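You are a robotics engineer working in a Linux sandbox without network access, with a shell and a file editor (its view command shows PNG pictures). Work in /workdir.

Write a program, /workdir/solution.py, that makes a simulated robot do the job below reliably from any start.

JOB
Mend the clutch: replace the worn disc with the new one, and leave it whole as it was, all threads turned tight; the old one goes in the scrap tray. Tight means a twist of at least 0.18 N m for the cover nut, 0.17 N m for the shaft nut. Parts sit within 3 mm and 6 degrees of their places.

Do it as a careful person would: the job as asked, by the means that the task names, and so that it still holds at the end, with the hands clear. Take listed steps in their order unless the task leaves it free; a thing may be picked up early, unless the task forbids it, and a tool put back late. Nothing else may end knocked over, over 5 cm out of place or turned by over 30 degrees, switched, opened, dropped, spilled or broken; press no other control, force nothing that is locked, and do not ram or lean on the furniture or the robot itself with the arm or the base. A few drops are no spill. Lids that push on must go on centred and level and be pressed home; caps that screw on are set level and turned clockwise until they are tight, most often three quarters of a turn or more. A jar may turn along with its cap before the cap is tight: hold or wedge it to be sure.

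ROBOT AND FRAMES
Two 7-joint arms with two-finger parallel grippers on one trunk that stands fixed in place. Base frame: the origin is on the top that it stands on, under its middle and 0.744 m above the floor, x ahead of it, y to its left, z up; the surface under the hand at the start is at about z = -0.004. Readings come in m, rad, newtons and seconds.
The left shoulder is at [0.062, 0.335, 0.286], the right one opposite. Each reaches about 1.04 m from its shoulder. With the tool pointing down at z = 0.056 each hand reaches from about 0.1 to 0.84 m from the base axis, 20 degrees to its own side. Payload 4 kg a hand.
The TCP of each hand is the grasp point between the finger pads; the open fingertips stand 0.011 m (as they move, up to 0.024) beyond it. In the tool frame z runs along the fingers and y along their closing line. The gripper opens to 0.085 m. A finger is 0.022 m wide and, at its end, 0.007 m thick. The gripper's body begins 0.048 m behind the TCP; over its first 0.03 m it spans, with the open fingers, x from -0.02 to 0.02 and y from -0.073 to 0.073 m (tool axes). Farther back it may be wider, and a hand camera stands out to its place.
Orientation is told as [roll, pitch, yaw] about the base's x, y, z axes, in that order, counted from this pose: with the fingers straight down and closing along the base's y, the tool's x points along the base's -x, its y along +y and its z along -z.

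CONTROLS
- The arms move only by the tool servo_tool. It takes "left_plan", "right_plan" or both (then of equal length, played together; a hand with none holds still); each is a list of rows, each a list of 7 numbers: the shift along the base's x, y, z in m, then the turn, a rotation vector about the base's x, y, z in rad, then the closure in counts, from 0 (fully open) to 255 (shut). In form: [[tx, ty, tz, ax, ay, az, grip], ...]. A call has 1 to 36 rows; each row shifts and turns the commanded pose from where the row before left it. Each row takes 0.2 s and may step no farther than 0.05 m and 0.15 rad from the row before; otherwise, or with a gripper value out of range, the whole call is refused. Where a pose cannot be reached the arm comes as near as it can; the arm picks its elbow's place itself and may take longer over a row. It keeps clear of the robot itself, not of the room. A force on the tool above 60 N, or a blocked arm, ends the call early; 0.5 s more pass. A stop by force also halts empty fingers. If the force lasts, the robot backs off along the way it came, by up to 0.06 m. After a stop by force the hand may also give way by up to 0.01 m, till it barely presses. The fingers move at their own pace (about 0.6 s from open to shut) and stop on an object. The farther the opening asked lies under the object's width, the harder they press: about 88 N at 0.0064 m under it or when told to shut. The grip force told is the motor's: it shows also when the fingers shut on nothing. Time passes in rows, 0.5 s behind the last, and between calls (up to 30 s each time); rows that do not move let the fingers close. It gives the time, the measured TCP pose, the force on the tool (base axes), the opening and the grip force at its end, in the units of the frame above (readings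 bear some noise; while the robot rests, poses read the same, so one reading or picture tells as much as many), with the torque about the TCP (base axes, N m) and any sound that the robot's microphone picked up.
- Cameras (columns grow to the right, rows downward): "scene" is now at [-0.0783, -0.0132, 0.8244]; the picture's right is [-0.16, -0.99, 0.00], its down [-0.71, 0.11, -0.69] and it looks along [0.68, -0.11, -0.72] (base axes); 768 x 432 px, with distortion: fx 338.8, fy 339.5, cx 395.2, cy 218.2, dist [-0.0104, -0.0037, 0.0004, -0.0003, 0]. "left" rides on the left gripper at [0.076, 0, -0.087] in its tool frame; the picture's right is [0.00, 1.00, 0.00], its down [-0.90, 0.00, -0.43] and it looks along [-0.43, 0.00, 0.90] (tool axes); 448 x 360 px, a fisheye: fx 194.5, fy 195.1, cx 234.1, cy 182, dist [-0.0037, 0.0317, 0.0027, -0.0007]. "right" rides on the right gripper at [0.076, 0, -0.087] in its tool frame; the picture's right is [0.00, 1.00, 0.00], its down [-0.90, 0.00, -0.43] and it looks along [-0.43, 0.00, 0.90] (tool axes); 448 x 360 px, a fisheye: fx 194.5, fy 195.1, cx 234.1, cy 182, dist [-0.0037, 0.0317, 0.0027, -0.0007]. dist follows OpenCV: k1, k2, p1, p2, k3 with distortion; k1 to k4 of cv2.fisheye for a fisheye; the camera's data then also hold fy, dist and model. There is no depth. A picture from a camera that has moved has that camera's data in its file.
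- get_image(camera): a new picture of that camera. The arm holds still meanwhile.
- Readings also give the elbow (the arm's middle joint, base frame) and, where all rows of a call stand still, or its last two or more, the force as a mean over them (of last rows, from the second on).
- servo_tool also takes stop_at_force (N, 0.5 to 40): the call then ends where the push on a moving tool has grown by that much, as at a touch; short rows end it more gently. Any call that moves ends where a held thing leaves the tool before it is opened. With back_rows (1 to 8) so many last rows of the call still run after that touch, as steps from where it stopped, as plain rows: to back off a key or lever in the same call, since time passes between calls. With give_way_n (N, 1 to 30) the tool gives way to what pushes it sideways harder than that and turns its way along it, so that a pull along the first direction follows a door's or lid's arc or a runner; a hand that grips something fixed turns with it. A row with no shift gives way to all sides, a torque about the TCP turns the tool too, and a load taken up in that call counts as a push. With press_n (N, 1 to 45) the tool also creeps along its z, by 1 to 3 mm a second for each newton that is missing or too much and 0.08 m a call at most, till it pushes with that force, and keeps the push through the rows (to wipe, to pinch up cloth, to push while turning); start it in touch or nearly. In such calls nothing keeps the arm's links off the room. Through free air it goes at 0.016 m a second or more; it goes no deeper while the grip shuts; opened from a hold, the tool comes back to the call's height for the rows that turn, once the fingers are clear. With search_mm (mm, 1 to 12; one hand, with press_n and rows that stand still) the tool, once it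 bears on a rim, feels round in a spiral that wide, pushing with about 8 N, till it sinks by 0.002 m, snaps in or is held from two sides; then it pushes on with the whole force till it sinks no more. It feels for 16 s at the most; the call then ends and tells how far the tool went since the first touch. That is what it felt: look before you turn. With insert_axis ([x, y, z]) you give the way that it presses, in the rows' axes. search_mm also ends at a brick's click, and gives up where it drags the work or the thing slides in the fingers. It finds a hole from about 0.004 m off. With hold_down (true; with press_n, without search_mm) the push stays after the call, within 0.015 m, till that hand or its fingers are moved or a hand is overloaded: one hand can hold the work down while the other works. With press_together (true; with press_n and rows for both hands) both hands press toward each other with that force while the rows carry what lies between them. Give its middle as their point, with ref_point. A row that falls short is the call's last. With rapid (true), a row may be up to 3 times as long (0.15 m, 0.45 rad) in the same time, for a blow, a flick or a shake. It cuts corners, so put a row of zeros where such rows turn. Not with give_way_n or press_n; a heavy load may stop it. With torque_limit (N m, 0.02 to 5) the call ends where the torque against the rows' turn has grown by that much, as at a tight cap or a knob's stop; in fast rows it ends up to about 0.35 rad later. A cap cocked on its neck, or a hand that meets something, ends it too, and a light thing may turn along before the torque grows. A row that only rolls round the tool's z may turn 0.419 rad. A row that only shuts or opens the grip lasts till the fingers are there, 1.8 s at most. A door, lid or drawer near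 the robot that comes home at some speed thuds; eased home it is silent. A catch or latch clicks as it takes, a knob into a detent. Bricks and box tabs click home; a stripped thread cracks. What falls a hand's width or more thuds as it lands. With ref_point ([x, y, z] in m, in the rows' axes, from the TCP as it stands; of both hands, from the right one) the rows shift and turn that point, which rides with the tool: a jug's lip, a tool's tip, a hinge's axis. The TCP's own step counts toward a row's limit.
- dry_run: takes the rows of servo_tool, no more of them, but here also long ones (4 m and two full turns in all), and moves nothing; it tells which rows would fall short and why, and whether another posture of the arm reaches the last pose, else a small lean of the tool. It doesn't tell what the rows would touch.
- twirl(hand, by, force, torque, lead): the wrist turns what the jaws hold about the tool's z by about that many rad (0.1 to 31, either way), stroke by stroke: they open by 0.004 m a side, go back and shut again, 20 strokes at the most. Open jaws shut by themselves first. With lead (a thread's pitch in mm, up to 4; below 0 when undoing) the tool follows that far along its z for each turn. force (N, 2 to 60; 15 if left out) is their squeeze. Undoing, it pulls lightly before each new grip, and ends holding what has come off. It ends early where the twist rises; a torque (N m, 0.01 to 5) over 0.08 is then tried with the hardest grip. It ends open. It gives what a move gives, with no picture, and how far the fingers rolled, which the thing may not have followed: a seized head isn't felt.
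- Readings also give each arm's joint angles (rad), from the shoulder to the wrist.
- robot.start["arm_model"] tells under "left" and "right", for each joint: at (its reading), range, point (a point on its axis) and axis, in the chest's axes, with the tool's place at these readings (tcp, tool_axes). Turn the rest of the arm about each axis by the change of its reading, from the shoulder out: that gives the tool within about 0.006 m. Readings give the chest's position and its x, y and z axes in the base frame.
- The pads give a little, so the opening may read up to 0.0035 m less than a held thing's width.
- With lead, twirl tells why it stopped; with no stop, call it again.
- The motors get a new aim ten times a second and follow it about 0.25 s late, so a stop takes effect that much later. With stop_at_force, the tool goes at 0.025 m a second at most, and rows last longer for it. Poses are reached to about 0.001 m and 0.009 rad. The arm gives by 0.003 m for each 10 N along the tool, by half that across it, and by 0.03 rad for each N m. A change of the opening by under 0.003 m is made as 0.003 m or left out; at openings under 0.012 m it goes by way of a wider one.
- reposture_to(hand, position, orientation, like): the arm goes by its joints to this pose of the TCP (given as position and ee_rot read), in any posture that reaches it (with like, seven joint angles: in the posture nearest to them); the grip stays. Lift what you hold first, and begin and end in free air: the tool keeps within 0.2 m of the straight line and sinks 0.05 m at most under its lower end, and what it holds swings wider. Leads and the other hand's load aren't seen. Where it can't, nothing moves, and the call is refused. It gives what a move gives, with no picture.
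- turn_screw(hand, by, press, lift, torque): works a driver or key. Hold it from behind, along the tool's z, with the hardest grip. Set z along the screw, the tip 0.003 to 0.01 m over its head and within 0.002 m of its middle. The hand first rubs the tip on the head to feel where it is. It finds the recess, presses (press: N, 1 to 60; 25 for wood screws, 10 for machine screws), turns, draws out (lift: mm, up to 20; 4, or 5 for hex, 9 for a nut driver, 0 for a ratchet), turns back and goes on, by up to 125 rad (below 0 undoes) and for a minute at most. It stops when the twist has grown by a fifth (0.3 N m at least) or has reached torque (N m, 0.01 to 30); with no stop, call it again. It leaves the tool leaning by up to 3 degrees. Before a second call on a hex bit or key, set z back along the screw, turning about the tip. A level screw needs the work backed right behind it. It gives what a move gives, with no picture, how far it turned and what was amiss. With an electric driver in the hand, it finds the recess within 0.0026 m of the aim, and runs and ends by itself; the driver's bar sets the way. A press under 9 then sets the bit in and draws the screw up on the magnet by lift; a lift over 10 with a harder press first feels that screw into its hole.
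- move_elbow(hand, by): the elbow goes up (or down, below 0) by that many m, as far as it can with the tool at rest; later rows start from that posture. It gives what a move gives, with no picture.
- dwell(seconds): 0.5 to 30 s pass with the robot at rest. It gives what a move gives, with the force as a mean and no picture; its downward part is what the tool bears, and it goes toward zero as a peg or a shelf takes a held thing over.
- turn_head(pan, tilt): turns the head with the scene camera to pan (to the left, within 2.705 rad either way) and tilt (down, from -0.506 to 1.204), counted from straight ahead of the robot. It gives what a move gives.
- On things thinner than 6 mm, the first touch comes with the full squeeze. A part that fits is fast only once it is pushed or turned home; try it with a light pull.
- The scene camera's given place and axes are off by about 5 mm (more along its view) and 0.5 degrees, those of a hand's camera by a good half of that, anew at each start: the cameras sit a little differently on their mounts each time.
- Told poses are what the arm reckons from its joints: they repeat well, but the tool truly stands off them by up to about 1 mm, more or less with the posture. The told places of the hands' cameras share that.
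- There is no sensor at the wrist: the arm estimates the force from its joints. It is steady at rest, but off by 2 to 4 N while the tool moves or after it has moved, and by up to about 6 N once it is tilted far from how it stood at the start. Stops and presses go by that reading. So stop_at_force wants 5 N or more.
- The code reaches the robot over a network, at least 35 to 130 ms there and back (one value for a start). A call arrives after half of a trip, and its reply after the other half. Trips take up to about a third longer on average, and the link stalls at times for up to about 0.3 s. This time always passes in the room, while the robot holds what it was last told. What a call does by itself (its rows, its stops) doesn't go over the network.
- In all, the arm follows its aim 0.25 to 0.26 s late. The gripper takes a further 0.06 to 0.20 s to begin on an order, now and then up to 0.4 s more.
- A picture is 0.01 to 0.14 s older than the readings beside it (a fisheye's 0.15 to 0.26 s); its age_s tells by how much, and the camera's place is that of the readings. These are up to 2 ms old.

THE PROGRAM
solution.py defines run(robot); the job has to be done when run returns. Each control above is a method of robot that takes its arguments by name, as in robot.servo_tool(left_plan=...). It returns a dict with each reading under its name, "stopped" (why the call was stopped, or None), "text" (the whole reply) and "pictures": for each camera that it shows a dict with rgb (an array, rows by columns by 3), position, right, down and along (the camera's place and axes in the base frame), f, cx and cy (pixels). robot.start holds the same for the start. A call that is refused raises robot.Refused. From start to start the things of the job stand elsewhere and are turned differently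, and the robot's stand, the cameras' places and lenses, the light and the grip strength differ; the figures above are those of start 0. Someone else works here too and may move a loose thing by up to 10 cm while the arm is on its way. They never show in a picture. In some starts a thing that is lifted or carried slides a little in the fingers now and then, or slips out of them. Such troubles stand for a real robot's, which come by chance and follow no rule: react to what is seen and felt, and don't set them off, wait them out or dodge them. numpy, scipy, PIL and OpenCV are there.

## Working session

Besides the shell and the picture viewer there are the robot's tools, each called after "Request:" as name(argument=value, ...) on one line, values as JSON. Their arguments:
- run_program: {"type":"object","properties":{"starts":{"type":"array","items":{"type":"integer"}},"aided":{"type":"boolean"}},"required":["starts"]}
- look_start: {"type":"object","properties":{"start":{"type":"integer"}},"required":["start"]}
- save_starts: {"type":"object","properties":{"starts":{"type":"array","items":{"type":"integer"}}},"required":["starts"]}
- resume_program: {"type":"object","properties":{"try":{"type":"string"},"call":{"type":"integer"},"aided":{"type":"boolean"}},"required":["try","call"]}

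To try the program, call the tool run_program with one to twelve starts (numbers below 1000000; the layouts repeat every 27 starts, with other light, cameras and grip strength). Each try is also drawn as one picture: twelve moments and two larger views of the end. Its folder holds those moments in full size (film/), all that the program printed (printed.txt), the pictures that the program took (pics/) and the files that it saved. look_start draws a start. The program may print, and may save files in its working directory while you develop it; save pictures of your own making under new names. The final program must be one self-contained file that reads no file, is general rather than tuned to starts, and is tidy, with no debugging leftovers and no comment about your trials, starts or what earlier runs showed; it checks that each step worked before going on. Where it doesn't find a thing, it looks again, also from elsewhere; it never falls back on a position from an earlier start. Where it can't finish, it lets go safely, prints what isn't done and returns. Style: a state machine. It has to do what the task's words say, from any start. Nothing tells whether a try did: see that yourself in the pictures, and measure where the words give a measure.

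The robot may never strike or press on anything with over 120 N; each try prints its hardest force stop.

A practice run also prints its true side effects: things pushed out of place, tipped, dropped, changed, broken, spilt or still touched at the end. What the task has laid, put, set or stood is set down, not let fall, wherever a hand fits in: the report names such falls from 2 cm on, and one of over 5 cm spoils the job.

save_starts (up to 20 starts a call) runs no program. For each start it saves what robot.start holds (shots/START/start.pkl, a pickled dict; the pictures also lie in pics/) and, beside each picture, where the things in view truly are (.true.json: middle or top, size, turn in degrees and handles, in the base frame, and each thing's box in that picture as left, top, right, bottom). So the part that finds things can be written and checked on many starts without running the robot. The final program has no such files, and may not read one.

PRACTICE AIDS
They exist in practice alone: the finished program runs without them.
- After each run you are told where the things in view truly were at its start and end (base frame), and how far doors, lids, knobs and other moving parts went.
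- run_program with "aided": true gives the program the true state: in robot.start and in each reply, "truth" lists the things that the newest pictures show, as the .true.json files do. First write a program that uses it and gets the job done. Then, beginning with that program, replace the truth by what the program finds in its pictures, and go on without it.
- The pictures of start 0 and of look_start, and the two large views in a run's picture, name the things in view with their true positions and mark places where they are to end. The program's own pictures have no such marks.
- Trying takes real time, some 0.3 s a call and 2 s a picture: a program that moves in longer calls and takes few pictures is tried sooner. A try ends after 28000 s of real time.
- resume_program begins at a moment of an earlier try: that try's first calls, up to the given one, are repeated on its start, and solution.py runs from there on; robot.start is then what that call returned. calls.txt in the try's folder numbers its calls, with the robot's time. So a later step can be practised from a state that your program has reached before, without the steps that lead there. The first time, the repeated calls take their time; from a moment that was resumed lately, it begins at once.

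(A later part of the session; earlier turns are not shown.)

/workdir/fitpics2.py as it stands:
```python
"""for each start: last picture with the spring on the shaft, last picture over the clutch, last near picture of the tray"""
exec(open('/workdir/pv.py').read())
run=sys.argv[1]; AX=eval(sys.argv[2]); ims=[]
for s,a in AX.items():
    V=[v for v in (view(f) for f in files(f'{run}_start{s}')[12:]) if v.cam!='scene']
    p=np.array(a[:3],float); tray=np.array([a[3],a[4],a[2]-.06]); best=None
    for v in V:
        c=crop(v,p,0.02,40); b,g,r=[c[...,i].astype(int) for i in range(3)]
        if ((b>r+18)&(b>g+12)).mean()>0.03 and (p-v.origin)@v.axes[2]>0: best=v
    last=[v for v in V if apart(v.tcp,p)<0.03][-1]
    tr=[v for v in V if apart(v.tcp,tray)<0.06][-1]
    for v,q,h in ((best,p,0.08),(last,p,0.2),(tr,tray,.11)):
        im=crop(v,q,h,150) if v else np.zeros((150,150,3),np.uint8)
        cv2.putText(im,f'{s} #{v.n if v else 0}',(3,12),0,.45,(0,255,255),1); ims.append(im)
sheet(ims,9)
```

Request:
run_program(starts=[412,413,414,415,416,417,418,419,420,421,422,423])

```text
start 412: the program ran to its end; ended at 2066 s after 1202 calls; force stops 0; side effects: none; picture: runs/061_start412/film.png
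truly, at the start (base frame, m): new disc middle [0.059, -0.202, 0.009], turned 127.0 degrees; clutch cover middle [0.303, 0.179, 0.071], turned -96.0 degrees; belt pulley middle [0.303, 0.179, 0.117], turned -96.0 degrees; cover nut middle [0.311, 0.259, 0.065], turned -84.0 degrees; cover nut middle [0.295, 0.1, 0.064], turned -96.0 degrees; shaft nut middle [0.303, 0.179, 0.135], turned -96.0 degrees; scrap tray top [0.201, -0.021, 0.002], turned -80.0 degrees; leaflet middle [0.522, 0.227, 0.137], turned -96.0 degrees; leaflet middle [0.406, -0.203, 0.137], turned 84.0 degrees; scrap tray middle [0.201, -0.021, 0.009], turned -80.0 degrees; square mast middle [0.351, 0.657, 0.114], turned -96.0 degrees
truly, at the end (base frame, m): clutch cover middle [0.303, 0.179, 0.071], turned -96.0 degrees; belt pulley middle [0.303, 0.179, 0.117], turned -96.0 degrees; cover nut middle [0.311, 0.259, 0.064], turned -111.0 degrees; cover nut middle [0.295, 0.1, 0.064], turned 16.0 degrees; shaft nut middle [0.303, 0.179, 0.135], turned -69.0 degrees; worn disc middle [0.202, -0.021, 0.013], turned 119.0 degrees; scrap tray top [0.201, -0.021, 0.002], turned -80.0 degrees; square mast middle [0.351, 0.657, 0.114], turned -96.0 degrees; overlock cone middle [0.246, 0.708, 0.049], turned -96.0 degrees; overlock cone middle [0.156, 0.717, 0.049], turned -96.0 degrees; leaflet middle [0.484, -0.694, 0.137], turned -96.0 degrees; cone adapter middle [0.168, 0.836, 0.02], turned -96.0 degrees; overlock cone middle [0.237, 0.618, 0.049], turned -96.0 degrees; thread guide arm middle [0.245, 0.919, 0.009], turned -96.0 degrees; thread stand base middle [0.377, 0.905, 0.042], turned -96.0 degrees; overlock cone middle [0.147, 0.627, 0.049], turned -96.0 degrees
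The new disc is in, the nuts are tight and the worn disc lies in the scrap tray.

start 413: the program ran to its end; ended at 1732 s after 985 calls; force stops 0; side effects: none; picture: runs/061_start413/film.png
truly, at the start (base frame, m): new disc middle [0.842, -0.157, 0.006], turned -106.0 degrees; clutch cover middle [0.656, -0.318, 0.064], turned 83.0 degrees; belt pulley middle [0.656, -0.318, 0.106], turned 83.0 degrees; cover nut middle [0.647, -0.391, 0.057], turned -31.0 degrees; cover nut middle [0.665, -0.244, 0.058], turned 118.0 degrees; shaft nut middle [0.656, -0.318, 0.124], turned 95.0 degrees; leaflet middle [0.56, 0.066, 0.127], turned -97.0 degrees; leaflet middle [0.433, -0.361, 0.127], turned 79.0 degrees; felt washer middle [0.331, 0.16, 0.015], turned -97.0 degrees; eyelet bar middle [0.327, -0.036, 0.005], turned -97.0 degrees; tension nut middle [0.277, -0.287, 0.014], turned -97.0 degrees; tension nut middle [0.27, -0.347, 0.014], turned -97.0 degrees; tension nut middle [0.285, -0.227, 0.014], turned -97.0 degrees; felt washer middle [0.338, 0.219, 0.015], turned -97.0 degrees; beehive spring middle [0.217, -0.28, 0.015], turned -97.0 degrees; beehive spring middle [0.21, -0.34, 0.015], turned -97.0 degrees
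truly, at the end (base frame, m): clutch cover middle [0.656, -0.318, 0.064], turned 83.0 degrees; belt pulley middle [0.655, -0.318, 0.106], turned 80.0 degrees; cover nut middle [0.647, -0.391, 0.057], turned 142.0 degrees; cover nut middle [0.665, -0.244, 0.057], turned -57.0 degrees; shaft nut middle [0.656, -0.318, 0.122], turned -74.0 degrees; worn disc middle [0.853, 0.144, 0.011], turned 132.0 degrees; scrap tray top [0.857, 0.148, 0.001], turned -104.0 degrees; leaflet middle [0.335, -0.793, 0.127], turned -97.0 degrees; square mast middle [0.598, -0.794, 0.115], turned 83.0 degrees; leaflet middle [0.512, 0.999, 0.127], turned -97.0 degrees
fit cover nut: it slipped out of the fingers
take_off cover nut: the fingers did not find it
The new disc is in, the nuts are tight and the worn disc lies in the scrap tray.

start 414: the program ran to its end; ended at 1638 s after 899 calls; force stops 0; side effects: none; picture: runs/061_start414/film.png
truly, at the start (base frame, m): clutch cover middle [0.677, -0.249, 0.06], turned 92.0 degrees; belt pulley middle [0.677, -0.249, 0.103], turned 92.0 degrees; cover nut middle [0.679, -0.324, 0.053], turned 92.0 degrees; cover nut middle [0.675, -0.174, 0.054], turned -144.0 degrees; shaft nut middle [0.677, -0.249, 0.121], turned -35.0 degrees; leaflet middle [0.465, -0.325, 0.131], turned 92.0 degrees; leaflet middle [0.526, 0.117, 0.131], turned -88.0 degrees; tension nut middle [0.296, -0.332, 0.009], turned -88.0 degrees; tension nut middle [0.294, -0.275, 0.009], turned -88.0 degrees; tension nut middle [0.293, -0.218, 0.009], turned -88.0 degrees; beehive spring middle [0.239, -0.333, 0.01], turned -88.0 degrees; beehive spring middle [0.237, -0.276, 0.01], turned -88.0 degrees; felt washer middle [0.284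, 0.176, 0.011], turned -88.0 degrees; spring board middle [0.237, -0.276, -0.003], turned -88.0 degrees; beehive spring middle [0.236, -0.22, 0.01], turned -88.0 degrees; felt washer middle [0.282, 0.235, 0.011], turned -88.0 degrees
truly, at the end (base frame, m): new disc middle [0.677, -0.249, 0.036], turned 160.0 degrees; clutch cover middle [0.677, -0.249, 0.06], turned 92.0 degrees; belt pulley middle [0.677, -0.249, 0.103], turned 91.0 degrees; cover nut middle [0.679, -0.324, 0.053], turned -107.0 degrees; cover nut middle [0.675, -0.174, 0.053], turned -21.0 degrees; shaft nut middle [0.677, -0.249, 0.12], turned 47.0 degrees; worn disc middle [0.829, -0.08, 0.006], turned 87.0 degrees; scrap tray top [0.828, -0.083, -0.004], turned -152.0 degrees; leaflet middle [0.43, -0.766, 0.131], turned -88.0 degrees; leaflet middle [0.34, 1.032, 0.131], turned -88.0 degrees; leaflet middle [0.385, 0.593, 0.131], turned 92.0 degrees; trims board middle [0.211, -0.842, 0.01], turned -88.0 degrees
pick_up shaft nut: the fingers did not find it
The new disc is in, the nuts are tight and the worn disc lies in the scrap tray.

start 415: the program ran to its end; ended at 1780 s after 949 calls; force stops 0; side effects: none; picture: runs/061_start415/film.png
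truly, at the start (base frame, m): new disc middle [0.922, -0.156, 0.007], turned 69.0 degrees; clutch cover middle [0.692, -0.326, 0.065], turned 95.0 degrees; belt pulley middle [0.692, -0.326, 0.107], turned 95.0 degrees; cover nut middle [0.698, -0.399, 0.059], turned -120.0 degrees; cover nut middle [0.685, -0.252, 0.058], turned 95.0 degrees; shaft nut middle [0.692, -0.326, 0.125], turned -19.0 degrees; leaflet middle [0.485, -0.414, 0.135], turned 95.0 degrees; leaflet middle [0.519, 0.031, 0.135], turned -85.0 degrees; tension nut middle [0.317, -0.431, 0.015], turned -85.0 degrees; tension nut middle [0.312, -0.373, 0.015], turned -85.0 degrees; tension nut middle [0.307, -0.316, 0.015], turned -85.0 degrees; beehive spring middle [0.26, -0.436, 0.015], turned -85.0 degrees; beehive spring middle [0.255, -0.378, 0.015], turned -85.0 degrees; spring board middle [0.255, -0.378, 0.002], turned -85.0 degrees; felt washer middle [0.277, 0.074, 0.017], turned -85.0 degrees; beehive spring middle [0.25, -0.321, 0.015], turned -85.0 degrees
truly, at the end (base frame, m): new disc middle [0.692, -0.326, 0.041], turned 74.0 degrees; clutch cover middle [0.691, -0.326, 0.065], turned 95.0 degrees; belt pulley middle [0.692, -0.325, 0.107], turned 95.0 degrees; cover nut middle [0.698, -0.399, 0.058], turned 9.0 degrees; cover nut middle [0.685, -0.252, 0.058], turned 159.0 degrees; shaft nut middle [0.692, -0.326, 0.123], turned 127.0 degrees; worn disc middle [0.78, 0.236, 0.012], turned 135.0 degrees; scrap tray top [0.779, 0.233, 0.002], turned 95.0 degrees; leaflet middle [0.28, 0.934, 0.135], turned -85.0 degrees; leaflet middle [0.476, -0.856, 0.135], turned -85.0 degrees; waistband patch middle [0.293, -0.727, 0.016], turned -85.0 degrees; pocket sample middle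 [0.205, -0.734, 0.016], turned -85.0 degrees; trims board middle [0.262, -0.945, 0.016], turned -85.0 degrees; zip sample middle [0.238, -0.652, 0.018], turned -85.0 degrees; sample rest middle [0.24, -0.671, 0.006], turned -85.0 degrees
The new disc is in, the nuts are tight and the worn disc lies in the scrap tray.

start 416: the program ran to its end; ended at 1673 s after 890 calls; force stops 0; side effects: none; picture: runs/061_start416/film.png
truly, at the start (base frame, m): clutch cover middle [0.682, -0.25, 0.063], turned 88.0 degrees; belt pulley middle [0.682, -0.25, 0.106], turned 88.0 degrees; cover nut middle [0.679, -0.324, 0.057], turned -110.0 degrees; cover nut middle [0.684, -0.175, 0.056], turned 88.0 degrees; shaft nut middle [0.682, -0.25, 0.122], turned 88.0 degrees; scrap tray top [0.809, 0.015, -0.001], turned 100.0 degrees; leaflet middle [0.553, 0.125, 0.12], turned -92.0 degrees; eyelet bar middle [0.33, 0.003, 0.004], turned -92.0 degrees; felt washer middle [0.313, 0.203, 0.013], turned -92.0 degrees; tension nut middle [0.299, -0.195, 0.011], turned -92.0 degrees; tension nut middle [0.297, -0.251, 0.011], turned -92.0 degrees; leaflet middle [0.479, -0.336, 0.12], turned 85.0 degrees; beehive spring middle [0.243, -0.193, 0.013], turned -92.0 degrees; beehive spring middle [0.241, -0.249, 0.013], turned -92.0 degrees; tension disc middle [0.257, 0.205, 0.012], turned -92.0 degrees; tension nut middle [0.295, -0.307, 0.011], turned -92.0 degrees
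truly, at the end (base frame, m): new disc middle [0.682, -0.249, 0.039], turned -6.0 degrees; clutch cover middle [0.682, -0.25, 0.063], turned 88.0 degrees; belt pulley middle [0.682, -0.249, 0.106], turned 87.0 degrees; cover nut middle [0.679, -0.324, 0.056], turned 21.0 degrees; cover nut middle [0.684, -0.175, 0.056], turned 140.0 degrees; shaft nut middle [0.682, -0.25, 0.122], turned -8.0 degrees; worn disc middle [0.81, 0.014, 0.009], turned 105.0 degrees; scrap tray top [0.81, 0.016, -0.001], turned 100.0 degrees; leaflet middle [0.403, -0.75, 0.12], turned -92.0 degrees; trims board middle [0.18, -0.813, 0.014], turned -92.0 degrees; leaflet middle [0.425, 1.05, 0.12], turned -92.0 degrees; leaflet middle [0.443, 0.609, 0.12], turned 88.0 degrees
The new disc is in, the nuts are tight and the worn disc lies in the scrap tray.

start 417: the program ran to its end; ended at 1722 s after 948 calls; force stops 0; side effects: none; picture: runs/061_start417/film.png
truly, at the start (base frame, m): new disc middle [0.823, 0.218, 0.003], turned -56.0 degrees; clutch cover middle [0.676, -0.249, 0.06], turned 87.0 degrees; belt pulley middle [0.676, -0.249, 0.103], turned 87.0 degrees; cover nut middle [0.672, -0.323, 0.053], turned 87.0 degrees; cover nut middle [0.681, -0.175, 0.053], turned 87.0 degrees; shaft nut middle [0.676, -0.249, 0.12], turned 7.0 degrees; leaflet middle [0.459, -0.306, 0.125], turned 87.0 degrees; leaflet middle [0.557, 0.129, 0.125], turned -93.0 degrees; tension nut middle [0.291, -0.241, 0.008], turned -93.0 degrees; tension nut middle [0.288, -0.296, 0.008], turned -93.0 degrees; tension nut middle [0.295, -0.185, 0.008], turned -93.0 degrees; eyelet bar middle [0.331, 0.013, 0.002], turned -93.0 degrees; beehive spring middle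 [0.236, -0.237, 0.01], turned -93.0 degrees; beehive spring middle [0.233, -0.293, 0.01], turned -93.0 degrees; felt washer middle [0.324, 0.207, 0.012], turned -93.0 degrees; beehive spring middle [0.239, -0.182, 0.01], turned -93.0 degrees
truly, at the end (base frame, m): new disc middle [0.677, -0.249, 0.036], turned -49.0 degrees; clutch spring middle [0.676, -0.249, 0.055], turned 87.0 degrees; clutch cover middle [0.677, -0.249, 0.06], turned 86.0 degrees; belt pulley middle [0.676, -0.249, 0.103], turned 87.0 degrees; cover nut middle [0.672, -0.323, 0.053], turned -113.0 degrees; cover nut middle [0.681, -0.175, 0.053], turned -25.0 degrees; shaft nut middle [0.676, -0.249, 0.119], turned 29.0 degrees; worn disc middle [0.81, -0.011, 0.006], turned 102.0 degrees; scrap tray top [0.811, -0.012, -0.004], turned 173.0 degrees; leaflet middle [0.384, -0.742, 0.125], turned -93.0 degrees; trims board middle [0.16, -0.799, 0.012], turned -93.0 degrees; leaflet middle [0.459, 0.616, 0.125], turned 87.0 degrees
pick_up new disc: the fingers did not find it
The new disc is in, the nuts are tight and the worn disc lies in the scrap tray.

start 418: the program ran to its end; ended at 1768 s after 920 calls; force stops 0; side effects: none; picture: runs/061_start418/film.png
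truly, at the start (base frame, m): clutch cover middle [0.653, -0.276, 0.062], turned 88.0 degrees; belt pulley middle [0.653, -0.276, 0.105], turned 88.0 degrees; cover nut middle [0.65, -0.352, 0.055], turned 88.0 degrees; cover nut middle [0.657, -0.201, 0.055], turned 88.0 degrees; shaft nut middle [0.653, -0.276, 0.122], turned 88.0 degrees; scrap tray top [0.786, -0.099, -0.002], turned 174.0 degrees; leaflet middle [0.437, -0.337, 0.132], turned 88.0 degrees; leaflet middle [0.528, 0.099, 0.132], turned -92.0 degrees; felt washer middle [0.295, 0.172, 0.013], turned -92.0 degrees; felt washer middle [0.298, 0.235, 0.013], turned -92.0 degrees; tension nut middle [0.273, -0.275, 0.01], turned -92.0 degrees; tension nut middle [0.275, -0.215, 0.01], turned -92.0 degrees; tension nut middle [0.27, -0.334, 0.01], turned -92.0 degrees; tension disc middle [0.232, 0.175, 0.013], turned -92.0 degrees; felt washer middle [0.3, 0.297, 0.013], turned -92.0 degrees; eyelet bar middle [0.304, -0.021, 0.003], turned -92.0 degrees
truly, at the end (base frame, m): new disc middle [0.654, -0.276, 0.037], turned 172.0 degrees; clutch cover middle [0.654, -0.276, 0.062], turned 87.0 degrees; belt pulley middle [0.654, -0.276, 0.105], turned 87.0 degrees; cover nut middle [0.65, -0.352, 0.055], turned -125.0 degrees; cover nut middle [0.657, -0.201, 0.055], turned -63.0 degrees; shaft nut middle [0.653, -0.276, 0.122], turned -163.0 degrees; worn disc middle [0.787, -0.096, 0.008], turned 115.0 degrees; scrap tray top [0.786, -0.099, -0.002], turned 174.0 degrees; leaflet middle [0.37, -0.775, 0.132], turned -92.0 degrees; leaflet middle [0.408, 1.025, 0.132], turned -92.0 degrees; leaflet middle [0.422, 0.584, 0.132], turned 88.0 degrees; trims board middle [0.146, -0.835, 0.011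], turned -92.0 degrees
pick_up shaft nut: it is not where it was
The new disc is in, the nuts are tight and the worn disc lies in the scrap tray.

start 419: the program ran to its end; ended at 1731 s after 961 calls; force stops 0; side effects: none; picture: runs/061_start419/film.png
truly, at the start (base frame, m): new disc middle [0.8, -0.148, 0.002], turned 133.0 degrees; clutch cover middle [0.659, -0.274, 0.06], turned 88.0 degrees; belt pulley middle [0.659, -0.274, 0.102], turned 88.0 degrees; cover nut middle [0.656, -0.348, 0.053], turned 88.0 degrees; cover nut middle [0.661, -0.2, 0.054], turned 122.0 degrees; shaft nut middle [0.659, -0.274, 0.119], turned -40.0 degrees; leaflet middle [0.531, 0.101, 0.122], turned -92.0 degrees; leaflet middle [0.466, -0.342, 0.122], turned 86.0 degrees; felt washer middle [0.293, 0.176, 0.01], turned -92.0 degrees; eyelet bar middle [0.308, -0.021, 0.001], turned -92.0 degrees; felt washer middle [0.296, 0.235, 0.01], turned -92.0 degrees; tension disc middle [0.235, 0.178, 0.01], turned -92.0 degrees; tension nut middle [0.283, -0.275, 0.008], turned -92.0 degrees; tension nut middle [0.28, -0.34, 0.008], turned -92.0 degrees; felt washer middle [0.298, 0.293, 0.01], turned -92.0 degrees; tension nut middle [0.285, -0.211, 0.008], turned -92.0 degrees
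truly, at the end (base frame, m): new disc middle [0.659, -0.274, 0.036], turned 140.0 degrees; clutch spring middle [0.659, -0.273, 0.054], turned 88.0 degrees; clutch cover middle [0.659, -0.274, 0.06], turned 88.0 degrees; belt pulley middle [0.659, -0.274, 0.102], turned 87.0 degrees; cover nut middle [0.656, -0.348, 0.053], turned 96.0 degrees; cover nut middle [0.661, -0.2, 0.053], turned -49.0 degrees; shaft nut middle [0.659, -0.274, 0.119], turned -142.0 degrees; worn disc middle [0.87, 0.235, 0.006], turned 109.0 degrees; scrap tray top [0.87, 0.233, -0.004], turned 148.0 degrees; leaflet middle [0.379, -0.774, 0.122], turned -92.0 degrees; leaflet middle [0.405, 1.026, 0.122], turned -92.0 degrees; trims board middle [0.156, -0.836, 0.011], turned -92.0 degrees; leaflet middle [0.421, 0.585, 0.122], turned 88.0 degrees
park shaft nut: it slipped out of the fingers
The new disc is in, the nuts are tight and the worn disc lies in the scrap tray.

start 420: the program ran to its end; ended at 1517 s after 838 calls; force stops 0; side effects: none; picture: runs/061_start420/film.png
truly, at the start (base frame, m): new disc middle [0.947, 0.156, 0.009], turned -50.0 degrees; clutch cover middle [0.666, -0.281, 0.071], turned 84.0 degrees; belt pulley middle [0.666, -0.281, 0.117], turned 84.0 degrees; cover nut middle [0.658, -0.361, 0.064], turned 84.0 degrees; cover nut middle [0.674, -0.202, 0.064], turned -45.0 degrees; shaft nut middle [0.666, -0.281, 0.136], turned 156.0 degrees; scrap tray top [0.879, -0.061, 0.003], turned 20.0 degrees; leaflet middle [0.446, -0.33, 0.133], turned 84.0 degrees; leaflet middle [0.561, 0.101, 0.133], turned -96.0 degrees; tension nut middle [0.282, -0.258, 0.014], turned -96.0 degrees; tension nut middle [0.277, -0.314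, 0.014], turned -96.0 degrees; tension nut middle [0.288, -0.203, 0.014], turned -96.0 degrees; felt washer middle [0.334, 0.185, 0.019], turned -96.0 degrees; beehive spring middle [0.226, -0.253, 0.015], turned -96.0 degrees; beehive spring middle [0.221, -0.309, 0.015], turned -96.0 degrees; eyelet bar middle [0.331, -0.007, 0.007], turned -96.0 degrees
truly, at the end (base frame, m): new disc middle [0.665, -0.281, 0.045], turned -162.0 degrees; clutch cover middle [0.666, -0.282, 0.071], turned 84.0 degrees; belt pulley middle [0.665, -0.281, 0.117], turned 84.0 degrees; cover nut middle [0.658, -0.361, 0.064], turned 174.0 degrees; cover nut middle [0.674, -0.202, 0.064], turned 56.0 degrees; shaft nut middle [0.666, -0.281, 0.135], turned -79.0 degrees; worn disc middle [0.88, -0.058, 0.014], turned 98.0 degrees; scrap tray top [0.879, -0.061, 0.003], turned 20.0 degrees; leaflet middle [0.355, -0.763, 0.133], turned -96.0 degrees; trims board middle [0.129, -0.811, 0.017], turned -96.0 degrees; leaflet middle [0.493, 1.032, 0.133], turned -96.0 degrees
The new disc is in, the nuts are tight and the worn disc lies in the scrap tray.

start 421: the program ran to its end; ended at 1833 s after 939 calls; force stops 0; side effects: none; picture: runs/061_start421/film.png
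truly, at the start (base frame, m): new disc middle [0.767, -0.021, 0.01], turned 85.0 degrees; clutch cover middle [0.672, -0.243, 0.071], turned 87.0 degrees; belt pulley middle [0.672, -0.243, 0.116], turned 87.0 degrees; cover nut middle [0.668, -0.322, 0.064], turned -109.0 degrees; cover nut middle [0.676, -0.165, 0.064], turned 87.0 degrees; shaft nut middle [0.672, -0.243, 0.134], turned 87.0 degrees; leaflet middle [0.455, -0.303, 0.134], turned 87.0 degrees; leaflet middle [0.549, 0.133, 0.134], turned -93.0 degrees; tension nut middle [0.293, -0.239, 0.016], turned -93.0 degrees; tension nut middle [0.296, -0.177, 0.016], turned -93.0 degrees; eyelet bar middle [0.324, 0.014, 0.009], turned -93.0 degrees; felt washer middle [0.313, 0.212, 0.018], turned -93.0 degrees; tension nut middle [0.29, -0.301, 0.016], turned -93.0 degrees; tension disc middle [0.254, 0.215, 0.018], turned -93.0 degrees; beehive spring middle [0.231, -0.236, 0.018], turned -93.0 degrees; beehive spring middle [0.235, -0.174, 0.018], turned -93.0 degrees
truly, at the end (base frame, m): clutch cover middle [0.672, -0.243, 0.071], turned 87.0 degrees; belt pulley middle [0.671, -0.243, 0.116], turned 88.0 degrees; cover nut middle [0.668, -0.322, 0.064], turned -84.0 degrees; cover nut middle [0.676, -0.165, 0.064], turned 82.0 degrees; shaft nut middle [0.672, -0.243, 0.134], turned -136.0 degrees; worn disc middle [0.85, 0.127, 0.014], turned 144.0 degrees; scrap tray top [0.852, 0.132, 0.003], turned 87.0 degrees; leaflet middle [0.385, -0.74, 0.134], turned -93.0 degrees; leaflet middle [0.446, 0.619, 0.134], turned 87.0 degrees; trims board middle [0.161, -0.798, 0.017], turned -93.0 degrees; leaflet middle [0.436, 1.06, 0.134], turned -93.0 degrees
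pick_up shaft nut: it is not where it was
The new disc is in, the nuts are tight and the worn disc lies in the scrap tray.

start 422: the program ran to its end; ended at 1670 s after 926 calls; force stops 0; side effects: none; picture: runs/061_start422/film.png
truly, at the start (base frame, m): new disc middle [0.735, 0.154, 0.0], turned -81.0 degrees; clutch cover middle [0.703, -0.29, 0.058], turned 96.0 degrees; belt pulley middle [0.703, -0.29, 0.1], turned 96.0 degrees; cover nut middle [0.71, -0.363, 0.052], turned -132.0 degrees; cover nut middle [0.696, -0.216, 0.051], turned 96.0 degrees; shaft nut middle [0.703, -0.29, 0.116], turned 96.0 degrees; scrap tray top [0.745, -0.051, -0.005], turned -105.0 degrees; leaflet middle [0.521, -0.381, 0.114], turned 94.0 degrees; leaflet middle [0.526, 0.065, 0.114], turned -84.0 degrees; tension nut middle [0.333, -0.402, 0.007], turned -84.0 degrees; tension nut middle [0.327, -0.342, 0.007], turned -84.0 degrees; tension nut middle [0.321, -0.282, 0.007], turned -84.0 degrees; beehive spring middle [0.273, -0.408, 0.007], turned -84.0 degrees; felt washer middle [0.282, 0.105, 0.009], turned -84.0 degrees; beehive spring middle [0.267, -0.348, 0.007], turned -84.0 degrees; spring board middle [0.267, -0.348, -0.005], turned -84.0 degrees
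truly, at the end (base frame, m): clutch cover middle [0.703, -0.289, 0.058], turned 96.0 degrees; belt pulley middle [0.703, -0.29, 0.1], turned 96.0 degrees; cover nut middle [0.71, -0.363, 0.051], turned 83.0 degrees; cover nut middle [0.696, -0.216, 0.051], turned 118.0 degrees; shaft nut middle [0.703, -0.29, 0.116], turned -27.0 degrees; worn disc middle [0.747, -0.04, 0.005], turned 130.0 degrees; scrap tray top [0.746, -0.049, -0.005], turned -105.0 degrees; leaflet middle [0.275, 0.964, 0.114], turned -84.0 degrees; leaflet middle [0.494, -0.823, 0.114], turned -84.0 degrees; pocket sample middle [0.216, -0.714, 0.01], turned -84.0 degrees; waistband patch middle [0.318, -0.704, 0.01], turned -84.0 degrees; trims board middle [0.281, -0.915, 0.011], turned -84.0 degrees
The new disc is in, the nuts are tight and the worn disc lies in the scrap tray.

start 423: the program ran to its end; ended at 1720 s after 967 calls; force stops 0; side effects: none; picture: runs/061_start423/film.png
truly, at the start (base frame, m): new disc middle [0.8, 0.158, 0.011], turned 167.0 degrees; clutch cover middle [0.681, -0.308, 0.072], turned 95.0 degrees; belt pulley middle [0.681, -0.308, 0.117], turned 95.0 degrees; cover nut middle [0.688, -0.387, 0.065], turned 117.0 degrees; cover nut middle [0.675, -0.23, 0.065], turned -61.0 degrees; shaft nut middle [0.681, -0.308, 0.134], turned 95.0 degrees; scrap tray top [0.753, -0.113, 0.004], turned -23.0 degrees; leaflet middle [0.509, 0.048, 0.129], turned -85.0 degrees; leaflet middle [0.455, -0.408, 0.129], turned 96.0 degrees; tension nut middle [0.295, -0.3, 0.016], turned -85.0 degrees; tension nut middle [0.3, -0.356, 0.016], turned -85.0 degrees; beehive spring middle [0.239, -0.305, 0.018], turned -85.0 degrees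; tension nut middle [0.305, -0.412, 0.016], turned -85.0 degrees; beehive spring middle [0.244, -0.361, 0.018], turned -85.0 degrees; spring board middle [0.244, -0.361, 0.004], turned -85.0 degrees; beehive spring middle [0.249, -0.417, 0.018], turned -85.0 degrees
truly, at the end (base frame, m): new disc middle [0.682, -0.308, 0.046], turned 133.0 degrees; clutch cover middle [0.682, -0.309, 0.072], turned 95.0 degrees; belt pulley middle [0.681, -0.308, 0.117], turned 95.0 degrees; cover nut middle [0.688, -0.387, 0.064], turned 33.0 degrees; cover nut middle [0.675, -0.23, 0.064], turned -178.0 degrees; shaft nut middle [0.681, -0.308, 0.134], turned 164.0 degrees; worn disc middle [0.754, -0.116, 0.015], turned 140.0 degrees; scrap tray top [0.753, -0.113, 0.004], turned -23.0 degrees; leaflet middle [0.272, 0.952, 0.129], turned -85.0 degrees; leaflet middle [0.464, -0.839, 0.129], turned -85.0 degrees; waistband patch middle [0.285, -0.709, 0.019], turned -85.0 degrees; pocket sample middle [0.191, -0.717, 0.019], turned -85.0 degrees; trims board middle [0.25, -0.927, 0.018], turned -85.0 degrees; zip sample middle [0.227, -0.634, 0.021], turned -85.0 degrees
The new disc is in, the nuts are tight and the worn disc lies in the scrap tray.
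```

```bash
cd /workdir; sed -i 's/((best,p,0.08),(last,p,0.2),(tr,tray,.11))/((best,p,0.08),(last,p+[0,0,.02],0.11),(tr,tray,.11))/' fitpics2.py; python3 fitpics2.py 061 "{412:(.303,.179,.071,.201,-.021),413:(.656,-.318,.064,.857,.148),414:(.677,-.249,.06,.828,-.083),415:(.692,-.326,.065,.779,.233),416:(.682,-.25,.063,.81,.016),417:(.676,-.249,.06,.811,-.012),418:(.653,-.276,.062,.786,-.099),419:(.659,-.274,.06,.87,.233),420:(.666,-.281,.071,.879,-.061),421:(.672,-.243,.071,.852,.132),422:(.703,-.29,.058,.746,-.049),423:(.681,-.308,.072,.753,-.113)}"
```

```text
(no output)
```

View /workdir/v/a.png

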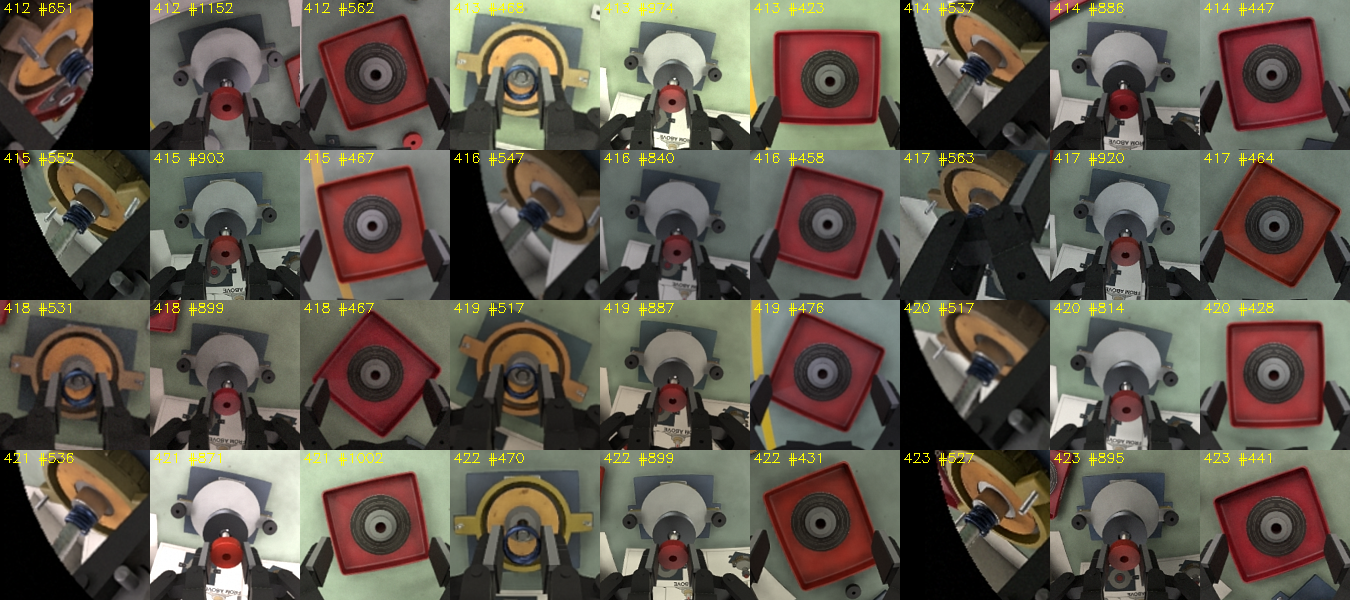

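```bash
cd /workdir && cmp solution.py solution_061.py && echo same
```

```text
same
```

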